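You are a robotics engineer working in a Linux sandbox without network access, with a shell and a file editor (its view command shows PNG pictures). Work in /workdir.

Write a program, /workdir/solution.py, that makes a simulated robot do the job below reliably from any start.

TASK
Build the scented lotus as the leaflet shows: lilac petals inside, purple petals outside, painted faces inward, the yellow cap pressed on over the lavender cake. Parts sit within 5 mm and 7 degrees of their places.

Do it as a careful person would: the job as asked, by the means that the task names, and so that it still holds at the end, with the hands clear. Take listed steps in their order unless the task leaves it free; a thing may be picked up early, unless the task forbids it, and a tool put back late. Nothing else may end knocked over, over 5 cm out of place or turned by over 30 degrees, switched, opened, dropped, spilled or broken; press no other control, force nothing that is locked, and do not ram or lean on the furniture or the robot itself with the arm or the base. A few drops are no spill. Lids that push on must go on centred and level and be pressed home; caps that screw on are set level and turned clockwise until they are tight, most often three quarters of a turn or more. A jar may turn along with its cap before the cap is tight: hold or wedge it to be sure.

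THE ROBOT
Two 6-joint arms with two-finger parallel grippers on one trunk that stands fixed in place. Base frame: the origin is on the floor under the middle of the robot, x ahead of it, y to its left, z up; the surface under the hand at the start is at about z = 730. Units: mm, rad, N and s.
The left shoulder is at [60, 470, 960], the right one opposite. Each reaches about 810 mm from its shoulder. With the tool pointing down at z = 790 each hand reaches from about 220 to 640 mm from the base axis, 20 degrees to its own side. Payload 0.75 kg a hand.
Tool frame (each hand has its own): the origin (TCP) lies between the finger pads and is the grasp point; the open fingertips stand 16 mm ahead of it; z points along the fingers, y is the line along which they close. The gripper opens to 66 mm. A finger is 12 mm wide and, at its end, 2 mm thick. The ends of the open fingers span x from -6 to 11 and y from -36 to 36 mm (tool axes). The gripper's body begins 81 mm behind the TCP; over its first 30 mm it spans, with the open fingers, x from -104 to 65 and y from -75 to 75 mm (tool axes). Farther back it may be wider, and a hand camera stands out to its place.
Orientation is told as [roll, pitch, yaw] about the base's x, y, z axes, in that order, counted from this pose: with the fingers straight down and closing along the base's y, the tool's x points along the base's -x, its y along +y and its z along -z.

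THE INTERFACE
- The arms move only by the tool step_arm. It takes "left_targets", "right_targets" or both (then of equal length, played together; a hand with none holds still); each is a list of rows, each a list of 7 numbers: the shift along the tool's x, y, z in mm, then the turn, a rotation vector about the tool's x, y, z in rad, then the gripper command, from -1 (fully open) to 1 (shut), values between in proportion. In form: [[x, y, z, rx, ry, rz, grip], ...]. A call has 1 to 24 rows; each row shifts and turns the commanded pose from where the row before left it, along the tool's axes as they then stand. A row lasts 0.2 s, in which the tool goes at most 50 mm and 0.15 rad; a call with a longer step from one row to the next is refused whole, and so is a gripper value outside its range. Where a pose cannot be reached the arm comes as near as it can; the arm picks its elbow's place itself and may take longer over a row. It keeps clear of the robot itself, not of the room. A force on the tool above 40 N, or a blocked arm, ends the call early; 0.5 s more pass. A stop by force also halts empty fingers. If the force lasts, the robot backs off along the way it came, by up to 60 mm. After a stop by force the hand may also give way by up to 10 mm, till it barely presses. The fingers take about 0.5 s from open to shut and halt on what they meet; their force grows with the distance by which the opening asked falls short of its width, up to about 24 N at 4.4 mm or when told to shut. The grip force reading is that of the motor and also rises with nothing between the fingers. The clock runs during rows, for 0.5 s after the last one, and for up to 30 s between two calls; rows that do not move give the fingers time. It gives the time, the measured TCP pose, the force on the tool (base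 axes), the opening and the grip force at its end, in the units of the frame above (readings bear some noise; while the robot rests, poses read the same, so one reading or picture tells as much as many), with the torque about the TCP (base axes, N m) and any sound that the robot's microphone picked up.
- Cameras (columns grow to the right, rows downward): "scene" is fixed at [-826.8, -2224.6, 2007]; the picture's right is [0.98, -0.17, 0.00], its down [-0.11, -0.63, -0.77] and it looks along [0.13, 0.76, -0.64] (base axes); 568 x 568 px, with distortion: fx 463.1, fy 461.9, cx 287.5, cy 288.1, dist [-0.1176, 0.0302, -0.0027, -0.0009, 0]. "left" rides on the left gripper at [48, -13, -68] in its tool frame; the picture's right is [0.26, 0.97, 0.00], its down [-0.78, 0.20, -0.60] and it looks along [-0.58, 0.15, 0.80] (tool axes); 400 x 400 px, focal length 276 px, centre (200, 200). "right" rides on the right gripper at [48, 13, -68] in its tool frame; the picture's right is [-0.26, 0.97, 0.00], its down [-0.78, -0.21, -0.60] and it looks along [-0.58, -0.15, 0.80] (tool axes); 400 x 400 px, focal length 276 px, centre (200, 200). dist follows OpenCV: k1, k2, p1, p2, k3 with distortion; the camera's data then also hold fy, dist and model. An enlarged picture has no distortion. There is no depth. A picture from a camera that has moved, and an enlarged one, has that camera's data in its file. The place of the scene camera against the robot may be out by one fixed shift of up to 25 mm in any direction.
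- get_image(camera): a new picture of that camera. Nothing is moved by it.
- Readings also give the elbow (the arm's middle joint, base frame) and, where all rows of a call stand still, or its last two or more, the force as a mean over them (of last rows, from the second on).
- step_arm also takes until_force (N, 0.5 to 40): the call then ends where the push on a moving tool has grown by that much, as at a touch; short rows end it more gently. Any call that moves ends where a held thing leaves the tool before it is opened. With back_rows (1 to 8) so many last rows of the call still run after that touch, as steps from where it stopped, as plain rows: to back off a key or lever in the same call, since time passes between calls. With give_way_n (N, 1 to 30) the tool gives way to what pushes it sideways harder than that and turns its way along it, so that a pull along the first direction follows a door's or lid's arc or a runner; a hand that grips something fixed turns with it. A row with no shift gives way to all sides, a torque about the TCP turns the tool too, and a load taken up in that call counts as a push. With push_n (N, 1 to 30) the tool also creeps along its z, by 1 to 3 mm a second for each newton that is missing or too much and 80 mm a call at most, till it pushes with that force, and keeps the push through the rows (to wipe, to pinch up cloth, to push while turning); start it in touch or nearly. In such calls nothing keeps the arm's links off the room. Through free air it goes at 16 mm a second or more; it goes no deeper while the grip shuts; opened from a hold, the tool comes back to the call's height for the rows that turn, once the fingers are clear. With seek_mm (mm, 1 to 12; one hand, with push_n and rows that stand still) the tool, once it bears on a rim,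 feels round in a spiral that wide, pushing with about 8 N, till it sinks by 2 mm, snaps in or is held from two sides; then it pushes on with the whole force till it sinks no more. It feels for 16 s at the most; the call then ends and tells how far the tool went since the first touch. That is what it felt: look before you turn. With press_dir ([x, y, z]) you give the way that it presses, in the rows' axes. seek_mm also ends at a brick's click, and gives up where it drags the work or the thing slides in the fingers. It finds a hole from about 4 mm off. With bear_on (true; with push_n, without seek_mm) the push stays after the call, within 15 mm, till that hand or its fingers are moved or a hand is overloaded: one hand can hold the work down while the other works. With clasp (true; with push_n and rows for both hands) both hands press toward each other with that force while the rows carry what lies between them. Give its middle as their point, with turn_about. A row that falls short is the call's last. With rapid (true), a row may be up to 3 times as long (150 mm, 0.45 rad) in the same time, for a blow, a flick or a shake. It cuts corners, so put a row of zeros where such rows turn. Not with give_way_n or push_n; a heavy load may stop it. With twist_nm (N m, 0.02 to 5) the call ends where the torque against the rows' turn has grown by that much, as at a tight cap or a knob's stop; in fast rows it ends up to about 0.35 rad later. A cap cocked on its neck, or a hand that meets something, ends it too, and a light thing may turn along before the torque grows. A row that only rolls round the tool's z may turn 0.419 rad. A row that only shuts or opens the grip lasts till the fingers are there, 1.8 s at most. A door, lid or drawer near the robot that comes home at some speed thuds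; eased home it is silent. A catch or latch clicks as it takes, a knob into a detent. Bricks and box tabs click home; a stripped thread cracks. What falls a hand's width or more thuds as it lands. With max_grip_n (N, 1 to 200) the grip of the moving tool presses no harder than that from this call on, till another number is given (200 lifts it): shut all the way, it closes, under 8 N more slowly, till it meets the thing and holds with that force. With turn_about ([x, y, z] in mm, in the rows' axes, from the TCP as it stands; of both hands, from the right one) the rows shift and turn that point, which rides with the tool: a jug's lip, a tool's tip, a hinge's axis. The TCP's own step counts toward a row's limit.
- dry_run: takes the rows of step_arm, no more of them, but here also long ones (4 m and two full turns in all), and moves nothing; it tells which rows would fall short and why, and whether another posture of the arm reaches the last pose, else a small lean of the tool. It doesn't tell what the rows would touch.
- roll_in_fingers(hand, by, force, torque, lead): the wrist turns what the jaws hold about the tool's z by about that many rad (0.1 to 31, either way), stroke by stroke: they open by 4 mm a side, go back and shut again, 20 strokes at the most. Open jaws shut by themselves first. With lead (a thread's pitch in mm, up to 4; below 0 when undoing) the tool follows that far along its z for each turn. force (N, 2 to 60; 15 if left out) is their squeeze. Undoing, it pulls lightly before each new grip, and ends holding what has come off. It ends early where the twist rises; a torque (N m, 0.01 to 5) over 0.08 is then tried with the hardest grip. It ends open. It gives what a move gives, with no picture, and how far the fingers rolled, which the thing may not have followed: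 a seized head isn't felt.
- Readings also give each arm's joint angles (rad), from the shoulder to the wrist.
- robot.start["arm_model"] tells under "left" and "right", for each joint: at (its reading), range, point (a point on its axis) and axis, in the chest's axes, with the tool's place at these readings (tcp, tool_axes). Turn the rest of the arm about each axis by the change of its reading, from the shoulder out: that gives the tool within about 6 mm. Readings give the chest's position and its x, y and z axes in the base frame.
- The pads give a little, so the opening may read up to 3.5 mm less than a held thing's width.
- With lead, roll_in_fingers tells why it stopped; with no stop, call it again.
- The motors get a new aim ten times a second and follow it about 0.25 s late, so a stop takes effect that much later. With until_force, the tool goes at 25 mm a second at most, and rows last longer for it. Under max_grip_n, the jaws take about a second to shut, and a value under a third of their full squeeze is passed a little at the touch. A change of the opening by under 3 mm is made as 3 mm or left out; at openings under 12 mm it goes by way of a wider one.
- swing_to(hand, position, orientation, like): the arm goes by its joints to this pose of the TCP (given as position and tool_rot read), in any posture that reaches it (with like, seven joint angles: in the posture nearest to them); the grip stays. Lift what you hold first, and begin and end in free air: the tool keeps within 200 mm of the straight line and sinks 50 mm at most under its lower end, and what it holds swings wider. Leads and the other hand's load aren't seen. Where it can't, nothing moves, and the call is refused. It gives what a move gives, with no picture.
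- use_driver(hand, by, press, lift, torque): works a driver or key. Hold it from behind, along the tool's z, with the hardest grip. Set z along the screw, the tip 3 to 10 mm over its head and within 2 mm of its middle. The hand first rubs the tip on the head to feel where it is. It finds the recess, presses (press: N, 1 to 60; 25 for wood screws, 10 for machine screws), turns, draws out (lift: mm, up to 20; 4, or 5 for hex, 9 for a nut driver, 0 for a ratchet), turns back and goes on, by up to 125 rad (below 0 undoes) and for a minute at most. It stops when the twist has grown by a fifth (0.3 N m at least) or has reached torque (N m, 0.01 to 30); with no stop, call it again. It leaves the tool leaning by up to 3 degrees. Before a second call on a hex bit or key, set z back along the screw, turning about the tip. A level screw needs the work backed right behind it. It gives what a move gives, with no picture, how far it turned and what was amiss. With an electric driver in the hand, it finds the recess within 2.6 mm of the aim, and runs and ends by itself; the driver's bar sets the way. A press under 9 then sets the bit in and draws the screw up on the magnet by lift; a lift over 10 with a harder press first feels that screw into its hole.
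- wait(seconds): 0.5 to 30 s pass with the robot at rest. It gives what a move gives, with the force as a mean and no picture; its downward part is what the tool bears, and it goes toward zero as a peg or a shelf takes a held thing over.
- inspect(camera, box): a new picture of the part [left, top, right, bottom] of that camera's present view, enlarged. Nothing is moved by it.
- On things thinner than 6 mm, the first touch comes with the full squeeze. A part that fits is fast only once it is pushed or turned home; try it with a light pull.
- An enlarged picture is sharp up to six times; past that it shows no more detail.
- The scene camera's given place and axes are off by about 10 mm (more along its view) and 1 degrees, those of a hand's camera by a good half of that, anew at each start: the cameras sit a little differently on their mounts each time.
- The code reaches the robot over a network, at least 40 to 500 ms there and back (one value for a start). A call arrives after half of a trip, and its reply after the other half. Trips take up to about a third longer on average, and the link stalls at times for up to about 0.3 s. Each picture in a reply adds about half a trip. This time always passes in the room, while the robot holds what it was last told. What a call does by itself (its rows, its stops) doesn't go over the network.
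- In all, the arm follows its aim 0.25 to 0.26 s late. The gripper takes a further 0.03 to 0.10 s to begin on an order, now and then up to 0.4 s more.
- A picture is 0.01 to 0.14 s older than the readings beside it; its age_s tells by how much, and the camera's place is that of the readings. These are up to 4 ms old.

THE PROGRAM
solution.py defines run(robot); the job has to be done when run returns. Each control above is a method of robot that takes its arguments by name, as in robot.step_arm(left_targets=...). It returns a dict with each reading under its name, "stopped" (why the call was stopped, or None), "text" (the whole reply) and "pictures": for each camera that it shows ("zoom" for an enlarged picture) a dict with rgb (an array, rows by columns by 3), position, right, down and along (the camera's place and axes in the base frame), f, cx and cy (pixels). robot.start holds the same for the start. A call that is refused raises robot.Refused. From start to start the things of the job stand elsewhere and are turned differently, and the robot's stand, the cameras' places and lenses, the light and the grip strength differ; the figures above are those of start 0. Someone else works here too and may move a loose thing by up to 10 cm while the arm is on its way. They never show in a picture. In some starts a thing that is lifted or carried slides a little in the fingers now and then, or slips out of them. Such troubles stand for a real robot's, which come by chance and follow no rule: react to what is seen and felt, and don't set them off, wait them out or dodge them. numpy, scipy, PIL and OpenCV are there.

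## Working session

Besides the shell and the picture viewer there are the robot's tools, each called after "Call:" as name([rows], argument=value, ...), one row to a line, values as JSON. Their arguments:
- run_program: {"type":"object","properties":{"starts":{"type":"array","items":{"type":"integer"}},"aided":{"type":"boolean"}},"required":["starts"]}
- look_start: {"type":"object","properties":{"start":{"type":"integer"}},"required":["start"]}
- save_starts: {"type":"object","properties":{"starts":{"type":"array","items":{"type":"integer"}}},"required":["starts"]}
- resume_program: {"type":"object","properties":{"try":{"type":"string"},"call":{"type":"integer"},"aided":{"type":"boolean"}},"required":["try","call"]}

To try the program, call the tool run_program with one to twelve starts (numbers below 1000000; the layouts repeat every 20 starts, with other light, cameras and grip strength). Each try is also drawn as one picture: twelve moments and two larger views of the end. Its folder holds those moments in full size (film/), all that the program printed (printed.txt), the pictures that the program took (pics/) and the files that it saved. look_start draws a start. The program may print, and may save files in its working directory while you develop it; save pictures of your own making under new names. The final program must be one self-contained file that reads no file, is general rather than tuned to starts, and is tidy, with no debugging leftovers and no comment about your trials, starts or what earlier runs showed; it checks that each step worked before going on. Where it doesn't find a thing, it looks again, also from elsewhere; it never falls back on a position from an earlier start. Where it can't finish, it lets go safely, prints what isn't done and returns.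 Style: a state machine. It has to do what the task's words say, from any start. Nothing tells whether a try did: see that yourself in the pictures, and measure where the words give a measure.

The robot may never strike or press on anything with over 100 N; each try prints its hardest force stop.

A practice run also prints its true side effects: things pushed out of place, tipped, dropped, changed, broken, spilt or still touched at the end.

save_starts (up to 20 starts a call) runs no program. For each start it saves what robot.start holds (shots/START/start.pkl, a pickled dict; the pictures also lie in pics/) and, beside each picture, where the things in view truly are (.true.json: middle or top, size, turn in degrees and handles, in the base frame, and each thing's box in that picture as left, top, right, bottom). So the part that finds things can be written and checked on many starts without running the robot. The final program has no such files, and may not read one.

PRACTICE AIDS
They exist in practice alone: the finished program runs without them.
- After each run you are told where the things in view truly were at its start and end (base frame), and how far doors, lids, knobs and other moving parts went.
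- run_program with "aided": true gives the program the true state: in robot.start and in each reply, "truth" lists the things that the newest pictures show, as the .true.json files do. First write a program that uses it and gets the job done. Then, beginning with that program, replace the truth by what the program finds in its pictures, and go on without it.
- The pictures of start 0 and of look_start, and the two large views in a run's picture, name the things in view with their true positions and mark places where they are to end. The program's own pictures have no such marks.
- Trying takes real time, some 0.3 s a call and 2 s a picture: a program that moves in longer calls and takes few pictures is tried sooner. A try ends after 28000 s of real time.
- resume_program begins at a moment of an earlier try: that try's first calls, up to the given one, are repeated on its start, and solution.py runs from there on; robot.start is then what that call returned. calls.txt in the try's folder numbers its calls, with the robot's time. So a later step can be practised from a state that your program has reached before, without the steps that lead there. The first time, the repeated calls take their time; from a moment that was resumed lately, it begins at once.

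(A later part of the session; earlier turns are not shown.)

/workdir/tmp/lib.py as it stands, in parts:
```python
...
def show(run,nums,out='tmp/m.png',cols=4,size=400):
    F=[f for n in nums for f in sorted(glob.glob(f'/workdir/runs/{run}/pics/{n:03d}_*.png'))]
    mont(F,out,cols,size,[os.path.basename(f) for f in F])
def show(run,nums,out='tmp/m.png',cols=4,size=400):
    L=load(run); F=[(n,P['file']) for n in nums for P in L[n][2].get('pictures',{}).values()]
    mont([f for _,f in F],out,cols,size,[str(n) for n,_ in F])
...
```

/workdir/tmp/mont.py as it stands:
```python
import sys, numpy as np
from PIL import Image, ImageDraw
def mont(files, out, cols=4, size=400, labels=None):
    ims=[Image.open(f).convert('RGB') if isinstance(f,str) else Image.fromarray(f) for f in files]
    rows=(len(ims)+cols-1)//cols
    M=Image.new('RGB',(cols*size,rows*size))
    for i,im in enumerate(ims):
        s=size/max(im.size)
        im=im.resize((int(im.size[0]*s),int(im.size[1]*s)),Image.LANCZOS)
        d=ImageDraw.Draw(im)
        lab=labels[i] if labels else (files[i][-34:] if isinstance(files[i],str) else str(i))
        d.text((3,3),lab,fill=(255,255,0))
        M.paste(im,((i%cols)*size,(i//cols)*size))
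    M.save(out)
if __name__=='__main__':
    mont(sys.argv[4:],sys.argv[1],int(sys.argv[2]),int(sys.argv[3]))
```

Call:
run_program(starts=[120,121,122,123,124,125,126,127,128,129,130,134])

```text
start 120: the program ran to its end; ended at 1088 s after 589 calls; force stops 0; side effects: none; picture: runs/023_start120/film.png
truly, at the start (base frame, mm): scent cup middle [455.0, 189.0, 752.0], turned 164.0 degrees; lavender cake middle [514.0, 219.0, 754.0], turned 73.0 degrees; lilac petal middle [308.0, 255.0, 810.0], turned -90.0 degrees; lilac petal middle [368.0, 292.0, 810.0], turned -90.0 degrees; lilac petal middle [428.0, 329.0, 810.0], turned -90.0 degrees; lilac petal middle [488.0, 366.0, 810.0], turned -90.0 degrees; lilac petal middle [548.0, 403.0, 810.0], turned -90.0 degrees; purple petal middle [301.0, -195.0, 825.0], turned -90.0 degrees; purple petal middle [361.0, -232.0, 825.0], turned -90.0 degrees; purple petal middle [421.0, -269.0, 825.0], turned -90.0 degrees; purple petal middle [481.0, -306.0, 825.0], turned -90.0 degrees; purple petal middle [541.0, -343.0, 825.0], turned -90.0 degrees; flower heart cap middle [329.0, -321.0, 754.0], turned -47.0 degrees; lotus base middle [465.0, 30.0, 764.0], turned -90.0 degrees; grey craft board middle [430.0, 30.0, 744.0], turned -90.0 degrees; scented lotus leaflet middle [731.0, 67.0, 863.0], turned -87.0 degrees
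truly, at the end (base frame, mm): scent cup middle [467.0, 28.0, 776.0], turned -15.0 degrees; lilac petal middle [423.0, 59.0, 833.0], turned 54.0 degrees; lilac petal middle [423.0, -5.0, 833.0], turned 126.0 degrees; lilac petal middle [484.0, -25.0, 833.0], turned -162.0 degrees; lilac petal middle [522.0, 27.0, 833.0], turned -90.0 degrees; lilac petal middle [483.0, 80.0, 833.0], turned -18.0 degrees; purple petal middle [353.0, 27.0, 835.0], turned 90.0 degrees; purple petal middle [432.0, 135.0, 835.0], turned 18.0 degrees; purple petal middle [559.0, 94.0, 836.0], turned -54.0 degrees; purple petal middle [559.0, -39.0, 835.0], turned -126.0 degrees; purple petal middle [432.0, -81.0, 835.0], turned 162.0 degrees; flower heart cap middle [467.0, 28.0, 798.0], turned -105.0 degrees
The lotus is built.
last: 588 == stop purple petal t=1082 built 13

start 121: the program ran to its end; ended at 1294 s after 675 calls; force stops 0; side effects: none; picture: runs/023_start121/film.png
truly, at the start (base frame, mm): scent cup middle [314.0, 340.0, 752.0], turned -128.0 degrees; lavender cake middle [349.0, 220.0, 754.0], turned -21.0 degrees; lilac petal middle [308.0, 255.0, 810.0], turned -90.0 degrees; lilac petal middle [368.0, 292.0, 810.0], turned -90.0 degrees; lilac petal middle [428.0, 329.0, 810.0], turned -90.0 degrees; lilac petal middle [488.0, 366.0, 810.0], turned -90.0 degrees; lilac petal middle [548.0, 403.0, 810.0], turned -90.0 degrees; purple petal middle [301.0, -195.0, 825.0], turned -90.0 degrees; purple petal middle [361.0, -232.0, 825.0], turned -90.0 degrees; purple petal middle [421.0, -269.0, 825.0], turned -90.0 degrees; purple petal middle [481.0, -306.0, 825.0], turned -90.0 degrees; purple petal middle [541.0, -343.0,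 825.0], turned -90.0 degrees; flower heart cap middle [465.0, -132.0, 754.0], turned -61.0 degrees; lotus base middle [465.0, 30.0, 764.0], turned -90.0 degrees; grey craft board middle [430.0, 30.0, 744.0], turned -90.0 degrees; scented lotus leaflet middle [742.0, 122.0, 863.0], turned -89.0 degrees
truly, at the end (base frame, mm): scent cup middle [466.0, 29.0, 776.0], turned -112.0 degrees; lilac petal middle [421.0, 61.0, 833.0], turned 54.0 degrees; lilac petal middle [421.0, -3.0, 833.0], turned 126.0 degrees; lilac petal middle [483.0, -22.0, 833.0], turned -162.0 degrees; lilac petal middle [520.0, 30.0, 833.0], turned -90.0 degrees; lilac petal middle [483.0, 81.0, 833.0], turned -18.0 degrees; purple petal middle [352.0, 29.0, 835.0], turned 90.0 degrees; purple petal middle [431.0, 138.0, 835.0], turned 18.0 degrees; purple petal middle [558.0, 96.0, 835.0], turned -54.0 degrees; purple petal middle [558.0, -37.0, 835.0], turned -126.0 degrees; purple petal middle [431.0, -79.0, 835.0], turned 162.0 degrees; flower heart cap middle [466.0, 29.0, 798.0], turned -88.0 degrees
Setback: the left arm was stopped: stopped in row 5 (left hand): the held thing left the tool; the commanded pose is no None
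The lotus is built.
last: 674 == stop purple petal t=1288 built 13

start 122: the program ran to its end; ended at 1619 s after 728 calls; force stops 0; side effects: none; picture: runs/023_start122/film.png
truly, at the start (base frame, mm): scent cup middle [506.0, 282.0, 752.0], turned 91.0 degrees; lavender cake middle [584.0, 333.0, 754.0], turned -136.0 degrees; lilac petal middle [358.0, 305.0, 810.0], turned -90.0 degrees; lilac petal middle [418.0, 342.0, 810.0], turned -90.0 degrees; lilac petal middle [478.0, 379.0, 810.0], turned -90.0 degrees; lilac petal middle [538.0, 416.0, 810.0], turned -90.0 degrees; lilac petal middle [598.0, 453.0, 810.0], turned -90.0 degrees; purple petal middle [351.0, -145.0, 825.0], turned -90.0 degrees; purple petal middle [411.0, -182.0, 825.0], turned -90.0 degrees; purple petal middle [471.0, -219.0, 825.0], turned -90.0 degrees; purple petal middle [531.0, -256.0, 825.0], turned -90.0 degrees; purple petal middle [591.0, -293.0, 825.0], turned -90.0 degrees; flower heart cap middle [472.0, -75.0, 754.0], turned 153.0 degrees; grey craft board middle [480.0, 80.0, 744.0], turned -90.0 degrees; lotus base middle [515.0, 80.0, 764.0], turned -90.0 degrees
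truly, at the end (base frame, mm): scent cup middle [518.0, 78.0, 776.0], turned -68.0 degrees; lilac petal middle [474.0, 111.0, 833.0], turned 54.0 degrees; lilac petal middle [473.0, 46.0, 833.0], turned 126.0 degrees; lilac petal middle [534.0, 26.0, 833.0], turned -162.0 degrees; lilac petal middle [572.0, 78.0, 833.0], turned -90.0 degrees; lilac petal middle [535.0, 130.0, 833.0], turned -18.0 degrees; purple petal middle [404.0, 78.0, 835.0], turned 90.0 degrees; purple petal middle [483.0, 186.0, 835.0], turned 18.0 degrees; purple petal middle [610.0, 144.0, 836.0], turned -54.0 degrees; purple petal middle [610.0, 11.0, 835.0], turned -126.0 degrees; purple petal middle [483.0, -30.0, 835.0], turned 162.0 degrees; flower heart cap middle [518.0, 78.0, 798.0], turned -126.0 degrees
The lotus is built.
last: 727 == stop purple petal t=1612 built 13

start 123: the program ran to its end; ended at 1871 s after 870 calls; force stops 0; side effects: none; picture: runs/023_start123/film.png
truly, at the start (base frame, mm): scent cup middle [288.0, 85.0, 752.0], turned 139.0 degrees; lavender cake middle [363.0, 182.0, 754.0], turned 166.0 degrees; lilac petal middle [308.0, 255.0, 810.0], turned -90.0 degrees; lilac petal middle [368.0, 292.0, 810.0], turned -90.0 degrees; lilac petal middle [428.0, 329.0, 810.0], turned -90.0 degrees; lilac petal middle [488.0, 366.0, 810.0], turned -90.0 degrees; lilac petal middle [548.0, 403.0, 810.0], turned -90.0 degrees; purple petal middle [301.0, -195.0, 825.0], turned -90.0 degrees; purple petal middle [361.0, -232.0, 825.0], turned -90.0 degrees; purple petal middle [421.0, -269.0, 825.0], turned -90.0 degrees; purple petal middle [481.0, -306.0, 825.0], turned -90.0 degrees; purple petal middle [541.0, -343.0, 825.0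], turned -90.0 degrees; flower heart cap middle [575.0, -206.0, 754.0], turned -27.0 degrees; lotus base middle [465.0, 30.0, 764.0], turned -90.0 degrees; grey craft board middle [430.0, 30.0, 744.0], turned -90.0 degrees
truly, at the end (base frame, mm): scent cup middle [465.0, 29.0, 776.0], turned 165.0 degrees; lilac petal middle [277.0, 54.0, 741.0], turned 124.0 degrees; lilac petal middle [420.0, -3.0, 833.0], turned 126.0 degrees; lilac petal middle [481.0, -24.0, 833.0], turned -162.0 degrees; lilac petal middle [519.0, 28.0, 833.0], turned -90.0 degrees; lilac petal middle [482.0, 80.0, 833.0], turned -18.0 degrees; purple petal middle [298.0, -195.0, 825.0], turned -90.0 degrees; purple petal middle [358.0, -232.0, 825.0], turned -90.0 degrees; purple petal middle [418.0, -269.0, 825.0], turned -90.0 degrees; purple petal middle [478.0, -306.0, 825.0], turned -90.0 degrees; purple petal middle [538.0, -343.0, 825.0], turned -90.0 degrees; flower heart cap middle [465.0, 29.0, 798.0], turned 87.0 degrees
Setback: the scent cup is not where it was None
Setback: the lilac petal is not in its socket None
Setback: the lilac petal is not where it was None
Setback: the lilac petal is not between the fingers None
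Setback: the lilac petal is not where it was None
Setback: the lilac petal is not where it was None
Setback: the lilac petal is not where it was None
Setback: the lilac petal is not between the fingers None
Setback: the lilac petal is not where it was None
Not done, not built in: lilac petal, purple petal, purple petal, purple petal, purple petal, purple petal
last: 868 == stop lilac petal t=1863 built 7

start 124: the program ran to its end; ended at 1400 s after 627 calls; force stops 0; side effects: none; picture: runs/023_start124/film.png
truly, at the start (base frame, mm): scent cup middle [394.0, 392.0, 752.0], turned -175.0 degrees; lavender cake middle [509.0, 197.0, 754.0], turned 170.0 degrees; lilac petal middle [308.0, 255.0, 810.0], turned -90.0 degrees; lilac petal middle [368.0, 292.0, 810.0], turned -90.0 degrees; lilac petal middle [428.0, 329.0, 810.0], turned -90.0 degrees; lilac petal middle [488.0, 366.0, 810.0], turned -90.0 degrees; lilac petal middle [548.0, 403.0, 810.0], turned -90.0 degrees; purple petal middle [301.0, -195.0, 825.0], turned -90.0 degrees; purple petal middle [361.0, -232.0, 825.0], turned -90.0 degrees; purple petal middle [421.0, -269.0, 825.0], turned -90.0 degrees; purple petal middle [481.0, -306.0, 825.0], turned -90.0 degrees; purple petal middle [541.0, -343.0, 825.0], turned -90.0 degrees; flower heart cap middle [460.0, -181.0, 754.0], turned -175.0 degrees; grey craft board middle [430.0, 30.0, 744.0], turned -90.0 degrees; lotus base middle [465.0, 30.0, 764.0], turned -90.0 degrees
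truly, at the end (base frame, mm): scent cup middle [469.0, 27.0, 776.0], turned -145.0 degrees; lilac petal middle [424.0, 59.0, 833.0], turned 54.0 degrees; lilac petal middle [424.0, -6.0, 833.0], turned 126.0 degrees; lilac petal middle [485.0, -25.0, 833.0], turned -162.0 degrees; lilac petal middle [523.0, 27.0, 833.0], turned -90.0 degrees; lilac petal middle [485.0, 79.0, 833.0], turned -18.0 degrees; purple petal middle [355.0, 28.0, 835.0], turned 90.0 degrees; purple petal middle [434.0, 135.0, 835.0], turned 18.0 degrees; purple petal middle [561.0, 93.0, 835.0], turned -54.0 degrees; purple petal middle [560.0, -40.0, 835.0], turned -126.0 degrees; purple petal middle [433.0, -81.0, 835.0], turned 162.0 degrees; flower heart cap middle [469.0, 27.0, 798.0], turned 51.0 degrees
The lotus is built.
last: 626 == stop purple petal t=1393 built 13

start 125: the program ran to its end; ended at 1152 s after 613 calls; force stops 0; side effects: none; picture: runs/023_start125/film.png
truly, at the start (base frame, mm): scent cup middle [596.0, 365.0, 752.0], turned 36.0 degrees; lavender cake middle [446.0, 266.0, 754.0], turned 36.0 degrees; lilac petal middle [308.0, 305.0, 810.0], turned -90.0 degrees; lilac petal middle [368.0, 342.0, 810.0], turned -90.0 degrees; lilac petal middle [428.0, 379.0, 810.0], turned -90.0 degrees; lilac petal middle [487.0, 416.0, 810.0], turned -90.0 degrees; lilac petal middle [548.0, 453.0, 810.0], turned -90.0 degrees; purple petal middle [301.0, -145.0, 825.0], turned -90.0 degrees; purple petal middle [361.0, -182.0, 825.0], turned -90.0 degrees; purple petal middle [421.0, -219.0, 825.0], turned -90.0 degrees; purple petal middle [481.0, -256.0, 825.0], turned -90.0 degrees; purple petal middle [541.0, -293.0, 825.0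], turned -90.0 degrees; flower heart cap middle [382.0, -109.0, 754.0], turned 110.0 degrees; lotus base middle [465.0, 80.0, 764.0], turned -90.0 degrees; grey craft board middle [430.0, 80.0, 744.0], turned -90.0 degrees
truly, at the end (base frame, mm): scent cup middle [467.0, 79.0, 776.0], turned 17.0 degrees; lilac petal middle [423.0, 111.0, 833.0], turned 54.0 degrees; lilac petal middle [422.0, 47.0, 833.0], turned 126.0 degrees; lilac petal middle [484.0, 27.0, 833.0], turned -162.0 degrees; lilac petal middle [522.0, 79.0, 833.0], turned -90.0 degrees; lilac petal middle [484.0, 131.0, 833.0], turned -18.0 degrees; purple petal middle [353.0, 79.0, 835.0], turned 90.0 degrees; purple petal middle [432.0, 187.0, 835.0], turned 18.0 degrees; purple petal middle [559.0, 145.0, 835.0], turned -54.0 degrees; purple petal middle [559.0, 12.0, 835.0], turned -126.0 degrees; purple petal middle [432.0, -29.0, 835.0], turned 162.0 degrees; flower heart cap middle [467.0, 79.0, 798.0], turned -99.0 degrees
The lotus is built.
last: 611 == stop purple petal t=1144 built 13

start 126: the program ran to its end; ended at 1146 s after 646 calls; force stops 0; side effects: none; picture: runs/023_start126/film.png
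truly, at the start (base frame, mm): scent cup middle [518.0, 260.0, 752.0], turned -35.0 degrees; lavender cake middle [654.0, 215.0, 754.0], turned -48.0 degrees; lilac petal middle [408.0, 255.0, 810.0], turned -90.0 degrees; lilac petal middle [468.0, 292.0, 810.0], turned -90.0 degrees; lilac petal middle [528.0, 329.0, 810.0], turned -90.0 degrees; lilac petal middle [588.0, 366.0, 810.0], turned -90.0 degrees; lilac petal middle [648.0, 403.0, 810.0], turned -90.0 degrees; purple petal middle [401.0, -195.0, 825.0], turned -90.0 degrees; purple petal middle [461.0, -232.0, 825.0], turned -90.0 degrees; purple petal middle [521.0, -269.0, 825.0], turned -90.0 degrees; purple petal middle [581.0, -306.0, 825.0], turned -90.0 degrees; purple petal middle [641.0, -343.0, 825.0], turned -90.0 degrees; flower heart cap middle [562.0, 186.0, 754.0], turned -30.0 degrees; grey craft board middle [530.0, 30.0, 744.0], turned -90.0 degrees; lotus base middle [565.0, 30.0, 764.0], turned -90.0 degrees
truly, at the end (base frame, mm): scent cup middle [566.0, 27.0, 776.0], turned 82.0 degrees; lilac petal middle [584.0, 80.0, 833.0], turned -19.0 degrees; lilac petal middle [522.0, 61.0, 833.0], turned 53.0 degrees; lilac petal middle [521.0, -4.0, 833.0], turned 125.0 degrees; lilac petal middle [582.0, -25.0, 833.0], turned -163.0 degrees; lilac petal middle [621.0, 27.0, 833.0], turned -91.0 degrees; purple petal middle [658.0, 94.0, 835.0], turned -55.0 degrees; purple petal middle [532.0, 136.0, 835.0], turned 17.0 degrees; purple petal middle [657.0, -40.0, 835.0], turned -127.0 degrees; purple petal middle [530.0, -80.0, 835.0], turned 161.0 degrees; purple petal middle [452.0, 29.0, 835.0], turned 89.0 degrees; flower heart cap middle [566.0, 27.0, 798.0], turned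 -62.0 degrees
The lotus is built.
last: 644 == stop purple petal t=1139 built 13

start 127: the program ran to its end; ended at 1387 s after 721 calls; force stops 0; side effects: none; picture: runs/023_start127/film.png
truly, at the start (base frame, mm): scent cup middle [329.0, 434.0, 752.0], turned 54.0 degrees; lavender cake middle [593.0, 223.0, 754.0], turned 37.0 degrees; lilac petal middle [308.0, 305.0, 810.0], turned -90.0 degrees; lilac petal middle [368.0, 342.0, 810.0], turned -90.0 degrees; lilac petal middle [428.0, 379.0, 810.0], turned -90.0 degrees; lilac petal middle [487.0, 416.0, 810.0], turned -90.0 degrees; lilac petal middle [548.0, 453.0, 810.0], turned -90.0 degrees; purple petal middle [301.0, -145.0, 825.0], turned -90.0 degrees; purple petal middle [361.0, -182.0, 825.0], turned -90.0 degrees; purple petal middle [421.0, -219.0, 825.0], turned -90.0 degrees; purple petal middle [481.0, -256.0, 825.0], turned -90.0 degrees; purple petal middle [541.0, -293.0, 825.0], turned -90.0 degrees; flower heart cap middle [550.0, -208.0, 754.0], turned -3.0 degrees; lotus base middle [465.0, 80.0, 764.0], turned -90.0 degrees; grey craft board middle [430.0, 80.0, 744.0], turned -90.0 degrees; scented lotus leaflet middle [745.0, 56.0, 863.0], turned -89.0 degrees
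truly, at the end (base frame, mm): scent cup middle [468.0, 78.0, 776.0], turned -38.0 degrees; lilac petal middle [423.0, 111.0, 833.0], turned 54.0 degrees; lilac petal middle [423.0, 47.0, 833.0], turned 126.0 degrees; lilac petal middle [484.0, 26.0, 833.0], turned -162.0 degrees; lilac petal middle [522.0, 78.0, 833.0], turned -90.0 degrees; lilac petal middle [484.0, 131.0, 833.0], turned -18.0 degrees; purple petal middle [354.0, 79.0, 835.0], turned 90.0 degrees; purple petal middle [433.0, 187.0, 835.0], turned 18.0 degrees; purple petal middle [560.0, 145.0, 835.0], turned -54.0 degrees; purple petal middle [559.0, 11.0, 835.0], turned -126.0 degrees; purple petal middle [431.0, -29.0, 835.0], turned 162.0 degrees; flower heart cap middle [468.0, 78.0, 798.0], turned 118.0 degrees
Setback: the scent cup does not show in the hand None
The lotus is built.
last: 720 == stop purple petal t=1382 built 13

start 128: the program ran to its end; ended at 1265 s after 620 calls; force stops 0; side effects: none; picture: runs/023_start128/film.png
truly, at the start (base frame, mm): scent cup middle [361.0, 367.0, 752.0], turned -36.0 degrees; lavender cake middle [593.0, 341.0, 754.0], turned -20.0 degrees; lilac petal middle [308.0, 255.0, 810.0], turned -90.0 degrees; lilac petal middle [368.0, 292.0, 810.0], turned -90.0 degrees; lilac petal middle [428.0, 329.0, 810.0], turned -90.0 degrees; lilac petal middle [488.0, 366.0, 810.0], turned -90.0 degrees; lilac petal middle [548.0, 403.0, 810.0], turned -90.0 degrees; purple petal middle [301.0, -195.0, 825.0], turned -90.0 degrees; purple petal middle [361.0, -232.0, 825.0], turned -90.0 degrees; purple petal middle [421.0, -269.0, 825.0], turned -90.0 degrees; purple petal middle [481.0, -306.0, 825.0], turned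 -90.0 degrees; purple petal middle [541.0, -343.0, 825.0], turned -90.0 degrees; flower heart cap middle [295.0, 4.0, 754.0], turned -91.0 degrees; lotus base middle [465.0, 30.0, 764.0], turned -90.0 degrees; grey craft board middle [430.0, 30.0, 744.0], turned -90.0 degrees; scented lotus leaflet middle [758.0, 83.0, 863.0], turned -88.0 degrees
truly, at the end (base frame, mm): scent cup middle [465.0, 30.0, 776.0], turned 26.0 degrees; lilac petal middle [419.0, 62.0, 833.0], turned 55.0 degrees; lilac petal middle [420.0, -3.0, 833.0], turned 127.0 degrees; lilac petal middle [482.0, -22.0, 833.0], turned -161.0 degrees; lilac petal middle [519.0, 31.0, 833.0], turned -89.0 degrees; lilac petal middle [481.0, 82.0, 833.0], turned -17.0 degrees; purple petal middle [350.0, 28.0, 835.0], turned 91.0 degrees; purple petal middle [428.0, 138.0, 835.0], turned 19.0 degrees; purple petal middle [555.0, 98.0, 835.0], turned -53.0 degrees; purple petal middle [557.0, -36.0, 835.0], turned -125.0 degrees; purple petal middle [430.0, -78.0, 835.0], turned 163.0 degrees; flower heart cap middle [465.0, 30.0, 798.0], turned -67.0 degrees
The lotus is built.
last: 619 == stop purple petal t=1258 built 13

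start 129: the program ran to its end; ended at 1390 s after 615 calls; force stops 0; side effects: none; picture: runs/023_start129/film.png
truly, at the start (base frame, mm): scent cup middle [399.0, 386.0, 752.0], turned 84.0 degrees; lilac petal middle [358.0, 255.0, 810.0], turned -90.0 degrees; lilac petal middle [418.0, 292.0, 810.0], turned -90.0 degrees; lilac petal middle [478.0, 329.0, 810.0], turned -90.0 degrees; lilac petal middle [538.0, 366.0, 810.0], turned -90.0 degrees; lilac petal middle [598.0, 403.0, 810.0], turned -90.0 degrees; purple petal middle [351.0, -195.0, 825.0], turned -90.0 degrees; purple petal middle [411.0, -232.0, 825.0], turned -90.0 degrees; purple petal middle [471.0, -269.0, 825.0], turned -90.0 degrees; purple petal middle [531.0, -306.0, 825.0], turned -90.0 degrees; purple petal middle [591.0, -343.0, 825.0], turned -90.0 degrees; flower heart cap middle [450.0, -136.0, 754.0], turned 36.0 degrees; grey craft board middle [480.0, 30.0, 744.0], turned -90.0 degrees; lotus base middle [515.0, 30.0, 764.0], turned -90.0 degrees
truly, at the end (base frame, mm): scent cup middle [516.0, 26.0, 776.0], turned 118.0 degrees; lilac petal middle [472.0, 58.0, 833.0], turned 54.0 degrees; lilac petal middle [472.0, -6.0, 833.0], turned 126.0 degrees; lilac petal middle [533.0, -26.0, 833.0], turned -162.0 degrees; lilac petal middle [571.0, 27.0, 833.0], turned -90.0 degrees; lilac petal middle [533.0, 79.0, 833.0], turned -18.0 degrees; purple petal middle [403.0, 26.0, 835.0], turned 90.0 degrees; purple petal middle [480.0, 134.0, 835.0], turned 18.0 degrees; purple petal middle [608.0, 93.0, 835.0], turned -54.0 degrees; purple petal middle [609.0, -40.0, 835.0], turned -126.0 degrees; purple petal middle [482.0, -82.0, 835.0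], turned 162.0 degrees; flower heart cap middle [516.0, 26.0, 798.0], turned 148.0 degrees
The lotus is built.
last: 613 == stop purple petal t=1381 built 13

start 130: the program ran to its end; ended at 1511 s after 711 calls; force stops 0; side effects: none; picture: runs/023_start130/film.png
truly, at the start (base frame, mm): scent cup middle [351.0, 226.0, 752.0], turned -20.0 degrees; lavender cake middle [317.0, 29.0, 754.0], turned -36.0 degrees; lilac petal middle [308.0, 255.0, 810.0], turned -90.0 degrees; lilac petal middle [368.0, 292.0, 810.0], turned -90.0 degrees; lilac petal middle [428.0, 329.0, 810.0], turned -90.0 degrees; lilac petal middle [488.0, 366.0, 810.0], turned -90.0 degrees; lilac petal middle [548.0, 403.0, 810.0], turned -90.0 degrees; purple petal middle [301.0, -195.0, 825.0], turned -90.0 degrees; purple petal middle [361.0, -232.0, 825.0], turned -90.0 degrees; purple petal middle [421.0, -269.0, 825.0], turned -90.0 degrees; purple petal middle [481.0, -306.0, 825.0], turned -90.0 degrees; purple petal middle [541.0, -343.0, 825.0], turned -90.0 degrees; flower heart cap middle [563.0, -154.0, 754.0], turned -44.0 degrees; lotus base middle [465.0, 30.0, 764.0], turned -90.0 degrees; grey craft board middle [430.0, 30.0, 744.0], turned -90.0 degrees
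truly, at the end (base frame, mm): lilac petal middle [424.0, 60.0, 833.0], turned 54.0 degrees; lilac petal middle [423.0, -5.0, 833.0], turned 126.0 degrees; lilac petal middle [484.0, -25.0, 833.0], turned -162.0 degrees; lilac petal middle [522.0, 27.0, 833.0], turned -90.0 degrees; lilac petal middle [485.0, 80.0, 833.0], turned -18.0 degrees; purple petal middle [354.0, 28.0, 835.0], turned 90.0 degrees; purple petal middle [560.0, 94.0, 835.0], turned -54.0 degrees; purple petal middle [560.0, -39.0, 835.0], turned -126.0 degrees; purple petal middle [420.0, -56.0, 763.0], turned -148.0 degrees; flower heart cap middle [468.0, 28.0, 798.0], turned -32.0 degrees
Setback: the lavender cake is not between the fingers None
Setback: the lavender cake is not where it was None
Setback: the purple petal does not sit home None
Setback: no arm can get at the purple petal None
Setback: no arm can get at the purple petal None
Setback: no arm can get at the purple petal None
Setback: no arm can get at the purple petal None
Setback: no arm can get at the purple petal None
Setback: no arm can get at the purple petal None
Setback: no arm can get at the purple petal None
Setback: no arm can get at the purple petal None
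Setback: no arm can get at the purple petal None
Setback: no arm can get at the purple petal None
Setback: no arm can get at the purple petal None
Not done, not built in: purple petal
last: 710 == stop purple petal t=1507 built 12

start 134: the program ran to its end; ended at 1968 s after 1046 calls; force stops 0; side effects: none; picture: runs/023_start134/film.png
truly, at the start (base frame, mm): scent cup middle [525.0, 261.0, 752.0], turned 78.0 degrees; lavender cake middle [730.0, 375.0, 745.0], turned 96.0 degrees; lilac petal middle [408.0, 255.0, 810.0], turned -90.0 degrees; lilac petal middle [468.0, 292.0, 810.0], turned -90.0 degrees; lilac petal middle [528.0, 329.0, 810.0], turned -90.0 degrees; lilac petal middle [588.0, 366.0, 810.0], turned -90.0 degrees; lilac petal middle [648.0, 403.0, 810.0], turned -90.0 degrees; purple petal middle [401.0, -195.0, 825.0], turned -90.0 degrees; purple petal middle [461.0, -232.0, 825.0], turned -90.0 degrees; purple petal middle [521.0, -269.0, 825.0], turned -90.0 degrees; purple petal middle [581.0, -306.0, 825.0], turned -90.0 degrees; purple petal middle [641.0, -343.0, 825.0], turned -90.0 degrees; flower heart cap middle [589.0, -140.0, 754.0], turned -51.0 degrees; grey craft board middle [530.0, 30.0, 744.0], turned -90.0 degrees; lotus base middle [565.0, 30.0, 764.0], turned -90.0 degrees
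truly, at the end (base frame, mm): lilac petal middle [518.0, 61.0, 833.0], turned 54.0 degrees; lilac petal middle [518.0, -3.0, 833.0], turned 126.0 degrees; lilac petal middle [579.0, -24.0, 833.0], turned -162.0 degrees; lilac petal middle [617.0, 28.0, 833.0], turned -90.0 degrees; lilac petal middle [580.0, 80.0, 833.0], turned -18.0 degrees; purple petal middle [569.0, -92.0, 766.0], turned 160.0 degrees; purple petal middle [655.0, 94.0, 835.0], turned -54.0 degrees; purple petal middle [528.0, 137.0, 835.0], turned 18.0 degrees; purple petal middle [654.0, -40.0, 836.0], turned -127.0 degrees; purple petal middle [527.0, -79.0, 835.0], turned 162.0 degrees; flower heart cap middle [563.0, 28.0, 798.0], turned -71.0 degrees
Setback: step_arm was refused: row 8 steps farther than a row can; nothing moved None
Setback: step_arm was refused: row 5 steps farther than a row can; nothing moved None
Setback: the purple petal does not sit home None
Not done, not built in: purple petal
last: 1045 == stop purple petal t=1962 built 12
```

```bash
cd /workdir; python3 - <<'E'
import re
for s in (123,130,134):
    L=open(f'runs/023_start{s}/trace.txt').read().split('\n')
    k=[i for i,l in enumerate(L) if 'SETBACK' in l and ('petal' in l or 'refused' in l)][0]
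    a=max(i for i in range(k) if '== carry' in L[i] and any('== take' in x for x in L[i-3:i]))
    print('-----',s)
    print('\n'.join(l[:130] for l in L[a-6:k+1] if '==' not in l or 'back_off' in l or 'put_away' in l or 'release' in l)[:5200])
E
```

```text
----- 123
172 grasp left [ 0.   0.2 -1. ] 0.77 34 [436.8  52.7 768.9]
178 loose 0.81 197 [  5.9 -11.   -1.4  -4.7  -1.9   1.3] [313.7 256.6 809.5]
181 grip 2.80 33.40
186 held 0.65 254 [ 2.9 -1.  -0.5  0.5  1.2 -0.9]
186 base left 0.72 857 [-0.9 -0.4 -1.1  0.   0.1  0. ]
186 offset [ 2.3 -1.9 34.6] [-1.2  0.2 -0.8]
187 lower 24.50 0.00 [-1.7  0.8 29.2] [-2.7 -0.7 12. ] 2.80 None
189 mouth [-1.5  1.  29.2]
190 lower 12.00 0.00 [-7.3  1.2 29.1] [ 8.4 -2.5 21.8] 3.40 None
190 == back_off lilac petal t=414
194 held 0.65 258 [-1.1  0.2  5.9  0.4 -0.3  0.1]
194 base left 0.72 902 [-0.1  0.9 -2.2  0.1  0.2  0.1]
194 offset [-0.   2.1 30.8] [-0.1 -0.4  0.4]
195 lower 24.50 0.00 [ 1.6 -1.4 21.7] [-1.1  0.7  2.1] 2.80 None
196 mouth [-0.3  0.3 25.5]
197 lower 12.00 0.00 [-6.2  1.5 24.6] [11.2 -1.9 18.9] 3.00 None
197 == back_off lilac petal t=424
201 held 0.67 260 [-0.4  0.6  5.1 -0.2 -0.   0.7]
201 base left 0.73 889 [-0.1 -0.7 -1.9  0.1  0.3 -0. ]
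201 offset [-0.3  0.6 30.6] [-0.   0.5  0.5]
202 lower 24.50 0.00 [ 0.5  0.1 22.8] [ 7.8 -1.1  1.8] 2.80 None
202 mouth [ 0.5  0.1 22.8]
203 lower 12.00 0.00 [1.  0.2 9. ] [0.8 0.1 3. ] 2.80 None
204 lower -2 0 [-0.9  0.6 -0.2] [ 7.1 -1.1  7.8] 2.80 None
205 lower -2 4 [-1.4  0.7 -0.7] [ 0.1 -0.4 10.8] 2.80 None
206 lower -2 8 [-0.7  0.3 -0.8] [ 6.3 -0.4 13. ] 2.80 None
208 held 0.53 106 [ 0.2 -0.1  1.9  0.4  0.9  0.3]
208 held again 0.67 105 [-17.3   2.4   2.4  -2.2 -19.3  -0.2]
208 base left 0.75 707 [ 0.3  0.1 -2.3  0.1  0.2 -0. ]
208 pressed [-3.1 17.9  1.2] [  2.2 -19.   53.7]
208 == back_off lilac petal t=436
212 held 0.60 208 [ 4.8 -1.   1.4  1.2  2.  -3.1]
212 held again 0.73 265 [15.4 -0.8  8.9  1.4 18.5  1.2]
212 base left 0.70 725 [ 0.5 -0.8 -0.7 -0.  -0.2  0.1]
212 offset [  1.7 -16.9  25.3] [-15.7   9.6  -2. ]
215 held 0.68 263 [ 0.2 -0.4 -0.3  0.6  1.3 -0.1]
215 base left 0.71 987 [-1.   0.9 -2.   0.1  0.3  0. ]
215 offset [-0.2  0.6 36. ] [-1.2  0.8 -0.1]
216 lower 24.50 0.00 [ 0.1  0.3 22.1] [-2.9  0.6  2.3] 2.80 None
216 mouth [ 0.1  0.3 22.1]
217 lower 12.00 0.00 [ 0.6  0.1 10.4] [-2.9  0.4  3.5] 2.80 None
218 lower -2 0 [-4.9  1.6  9. ] [10.3 -1.3 16.8] 3.20 None
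219 lower -2 4 [-4.8  0.8  8.5] [ 8.2 -0.3 20.3] 3.20 None
220 lower -2 8 [-6.   0.9  8.8] [ 8.7 -0.5 21.8] 3.20 None
222 held 0.70 172 [ 0.9 -4.8  0.2  3.2  0.4 -0.1]
222 base left 0.74 822 [ 1.  -0.2 -1.8  0.1  0.2 -0. ]
222 pressed [-0.3  0.5  8.4] [-2.2  0.2 57. ]
222 == back_off lilac petal t=463
224 == put_away lilac petal t=468
227 held 0.68 261 [ 0.2  4.5 -1.  -2.8  0.3 -0.2]
227 base left 0.72 1042 [-2.1 -3.6 -0.2 -0.4  0.1 -0.3]
227 offset [-3.  -1.6 35.3] [-0.2  2.7 -0.7]
228 lower 24.50 0.00 [ 2.8  0.1 24.1] [ 1.8 -5.7  3.2] 2.80 None
230 mouth [-0.3 -0.5 23.2]
231 lower 12.00 0.00 [ 1.6 -0.6 10.3] [-2.2  1.7  1.9] 2.80 None
232 lower -2 0 [-1.1  9.8  7.6] [ 2.6 -5.7 16.5] 2.80 None
232 == back_off lilac petal t=482
236 held 0.68 265 [ 9.   0.2 -2.6 -0.3  6.3 -0.1]
236 held again 0.72 266 [ 8.   1.4  9.3 -0.2  8.1  0.8]
236 base left 0.73 1015 [ 0.8  0.6 -0.  -0.4  0.1  0.2]
236 offset [ 0.2 -6.1 26.3] [-7.3  0.1 -3.6]
239 held 0.71 264 [-0.2  0.   1.   0.1  0.1  0. ]
239 base left 0.71 906 [-0.5  0.3 -0.8 -0.3  0.2 -0. ]
239 offset [-1.5  1.2 36.7] [0.2 0.1 0.1]
240 lower 24.50 0.00 [ 1.   1.3 23. ] [ 1.8 -5.4  3.3] 2.80 None
240 mouth [ 1.   1.3 23. ]
241 lower 12.00 0.00 [ 1.   2.  11.4] [ 1.3 -5.5  2. ] 2.80 None
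242 lower -2 0 [ 0.9  1.3 -1.3] [ 1.7 -5.6  5.5] 2.80 None
243 lower -2 4 [-0.1  2.  -1.6] [-1.   0.9  8.1] 2.80 None
244 lower -2 8 [-1.3 -0.5 -1.8] [0.2 6.9 2.1] 2.80 None
246 held 0.71 105 [-2.7  0.3  3.   0.4 -1.1  1.1]
246 base left 0.71 906 [ 0.  -1.1 -1.  -0.4  0.3 -0.2]
246 pressed [-1.8  2.3 -3.3] [ 0.  -1.1 57. ]
246 == release lilac petal t=502
249 grasp left [ 0.   0.1 -1. ] 0.24 34 [434.9  48.8 768.9]
253 base left 0.70 740 [ 0.6  1.8  0.4 -0.  -0.   0.1]
253 seated lilac petal 0.28 102 [ 0.7  0.2  4.6  1.  -1.1  0.1]
253 SETBACK the lilac petal is not in its socket
----- 130
580 grasp right [ 0.  -0.1 -1. ] 0.43 34 [446.9 -38.3 769.6]
585 loose 0.81 196 [-1.7 -0.5 -2.  -1.3 -2.4  1.4] [ 538.3 -345.3  823.8]
588 grip 2.80 26.90
594 held 0.64 204 [ 3.1  0.1  0.2 -0.3  0.4  0.6]
594 base right 0.74 327 [-0.9 -0.5 -1.5  0.2  0.2  0.2]
594 offset [ 0.7  3.8 37.3] [0.7 0.2 0.9]
595 lower 24.50 0.00 [-1.   1.9 25.3] [ 3.4 -2.5  3.9] 2.80 None
597 mouth [-1.5  0.5 26.3]
598 lower 12.00 0.00 [-9.1  2.5 23.1] [ 5.9 -7.3 23.3] 3.10 None
598 == back_off purple petal t=1314
602 held 0.53 219 [ 5.9  1.2  1.2 -0.9  3.6 -0.3]
602 held again 0.58 213 [ 8.4  2.1  4.1 -0.   1.2  2.6]
602 base right 0.74 241 [ 0.   0.9 -1.8  0.2  0.3  0.5]
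602 offset [ 4.6  7.9 31.1] [ 0.4 -0.1  3.3]
605 held 0.53 148 [11.6 -0.5 -1.2 -0.3  7.3 -1.5]
605 held again 0.63 196 [-10.8  -2.3   0.6   1.5  -2.1  -0.8]
605 base right 0.63 451 [ 0.8 -0.5 -0.9  0.4  0.3 -0.5]
605 offset [-3.8 -9.9 37.5] [-1.8 -0.9 -2.1]
608 held 0.72 45 [-1.3  0.7 -1.5  0.3 -3.2  2.1]
608 base right 0.60 433 [-1.2  0.  -1.3  0.1  0.5  0. ]
608 offset [ 0.6  0.8 36.1] [-1.4 -3.2 -0.1]
609 lower 24.50 0.00 [ 4.5 -0.7 23. ] [-0.3  0.1  2.3] 2.80 None
611 mouth [ 3.4 -0.8 23.6]
612 lower 12.00 0.00 [-5.4  3.4 19.8] [ 5.4 -4.  17.2] 3.50 None
612 == back_off purple petal t=1335
616 held 0.63 47 [-3.4  2.1 -0.7 -0.9 -2.5  0.9]
616 base right 0.61 378 [ 0.7  0.4 -1.2  0.2  0.5  0.1]
616 offset [ 3.2 -3.9 38.1] [ 0.6 -2.7 -0.5]
617 lower 24.50 0.00 [ 2.7 -0.9 23.4] [-0.6  0.4  2.3] 2.80 None
619 mouth [-0.9 -0.7 25.5]
620 lower 12.00 0.00 [-8.3  3.8 21.1] [ 5.8 -4.7 19.5] 3.10 None
620 == back_off purple petal t=1347
624 held 0.61 39 [-0.9  0.4 -0.7 -0.1 -1.4  0.6]
624 base right 0.64 288 [ 0.4  0.7 -0.7  0.2  0.3  0.2]
624 offset [ 0.8 -1.6 37.4] [-0.2 -1.4 -0.5]
625 lower 24.50 0.00 [ 5.7 -1.4 23.9] [ 1.8 -2.1  3. ] 2.80 None
627 mouth [-1.9  0.4 25.8]
628 lower 12.00 0.00 [-9.2  5.6 22.5] [ 5.2 -5.3 19.1] 3.10 None
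628 == back_off purple petal t=1359
630 == put_away purple petal t=1362
634 held 0.59 39 [ 3.  -0.9 -0.1  0.6  0.6 -0.1]
634 held again 0.66 118 [-19.9  -3.7  -5.6   2.4 -21.9  -2.5]
634 base right 0.69 411 [ 0.1 -1.3 -1.5 -0.3  0.1 -0.4]
634 offset [ -0.8 -18.8  40.3] [ 5.7 19.   9.4]
637 held 0.64 109 [-1.2 -0.1 -0.5 -0.1 -0.6  0.3]
637 base right 0.73 325 [ 0.4 -0.8 -2.  -0.1  0.2 -0.1]
637 offset [ 2.1 -1.3 35.9] [0.  0.9 0.4]
638 lower 24.50 0.00 [-0.9  1.3 24.6] [-5.2  5.1  3.3] 2.80 None
639 mouth [-0.2  0.4 24. ]
640 lower 12.00 0.00 [ 3.2 -5.5 20. ] [-5.3  2.1 13.5] 3.10 None
640 == back_off purple petal t=1386
644 held 0.70 109 [ 2.9 -0.3  0.6  0.3  1.5 -0.2]
644 base right 0.73 362 [-0.6 -0.3 -2.7 -0.3  0.3  0.1]
644 offset [-2.4  1.8 35.8] [ 0.  -0.8 -1.1]
645 lower 24.50 0.00 [-1.8  1.6 23.7] [ 2.2 -3.9  6.6] 2.80 None
646 mouth [-0.9 -0.6 24.2]
647 lower 12.00 0.00 [ 3.1 -7.4 18.7] [-3.4  1.  12.7] 3.10 None
647 == back_off purple petal t=1396
651 held 0.75 112 [ 6.6  0.   1.6  0.3  3.  -0.5]
651 base right 0.70 361 [ 0.6  0.4 -2.2 -0.2  0.3 -0. ]
651 offset [-2.8  4.7 35.8] [-0.1 -2.1 -2. ]
652 lower 24.50 0.00 [ 0.8 -0.  27.5] [ 0.2 -1.3 -1.5] 2.80 None
652 mouth [ 0.8 -0.  27.5]
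653 lower 12.00 0.00 [ 2.7 -6.2 17.5] [-4.9  2.7 13.9] 3.10 None
653 == back_off purple petal t=1404
657 held 0.76 115 [ 5.1  0.1  0.9  0.1  2.2 -0.3]
657 base right 0.72 352 [-0.3 -0.3 -2.9 -0.3  0.2  0. ]
657 offset [ 0.   4.2 37.2] [-0.4 -1.6 -1.2]
658 lower 24.50 0.00 [-4.2  1.1 22.9] [-0.  -0.2  2.5] 2.80 None
660 mouth [-3.2  1.7 22.7]
661 lower 12.00 0.00 [ 3.3 -4.5 17.6] [-5.5  3.9 11.6] 3.10 None
661 == back_off purple petal t=1416
663 == put_away purple petal t=1419
667 held 0.70 120 [-1.7  0.4 -0.5 -0.5 -1.  -0.1]
667 base right 0.74 156 [ 1.1  2.4 -2.1 -0.1  0.1 -0.1]
667 offset [ 1.8 -2.  38.6] [ 0.2 -0.6 -1. ]
668 lower 24.50 0.00 [-2.7  0.  24.1] [ 4.2 -1.2  4. ] 2.80 None
670 mouth [-1.   0.7 24.3]
671 lower 12.00 0.00 [-0.9  2.2 12.9] [ 4.3 -0.1  6.3] 2.80 None
672 lower -2 0 [-1.7  6.7  0.5] [ 3.4 -0.1  7.4] 2.80 None
673 lower -2 4 [-0.2  4.2 -1.8] [4.4 0.9 7.1] 2.80 None
674 lower -2 8 [ 2.3  0.9 -2.3] [-4.5  6.1 -4.1] 2.80 None
676 held 0.69 50 [-0.3 -1.6 -0.2  0.9  0.2  0. ]
676 base right 0.73 126 [-1.2  0.9 -2.9 -0.1  0.1 -0.2]
676 pressed [ 0.7  2.1 -1.3] [ 0.7 -0.2 57. ]
676 == release purple petal t=1444
685 base right 0.59 392 [ 1.2 -3.7  1.8  0.1  0.2 -0.5]
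685 seated purple petal 0.26 328 [-0.8  0.6 10.3 -0.9 -1.6 -1.1]
689 base right 0.55 414 [0.9 0.2 1.3 0.2 0.  0.1]
689 seated purple petal 0.19 347 [ 0.6 -0.8 12.7  0.5  0.3 -0.2]
689 SETBACK the purple petal does not sit home
----- 134
128 grasp left [0.9 0.  0.5] 5.93 48 [386.1 -66.4 754.4]
134 loose 0.73 306 [-1.5 -0.9  0.7 -0.   0.2  0. ] [724.7 377.  746.8]
136 grip 30.00 5.00
138 SETBACK step_arm was refused: row 8 steps farther than a row can; nothing moved
```

```bash
cd /workdir && python3 -c "
exec(open('tmp/lib.py').read())
show('023_start123',[185,186,193,194,200,201,207,208],out='tmp/m.png',size=400)
show('023_start130',[593,594,601,602,604,605,607,608,633,634,636,637],out='tmp/m2.png',size=400)"
```

```text
(no output)
```

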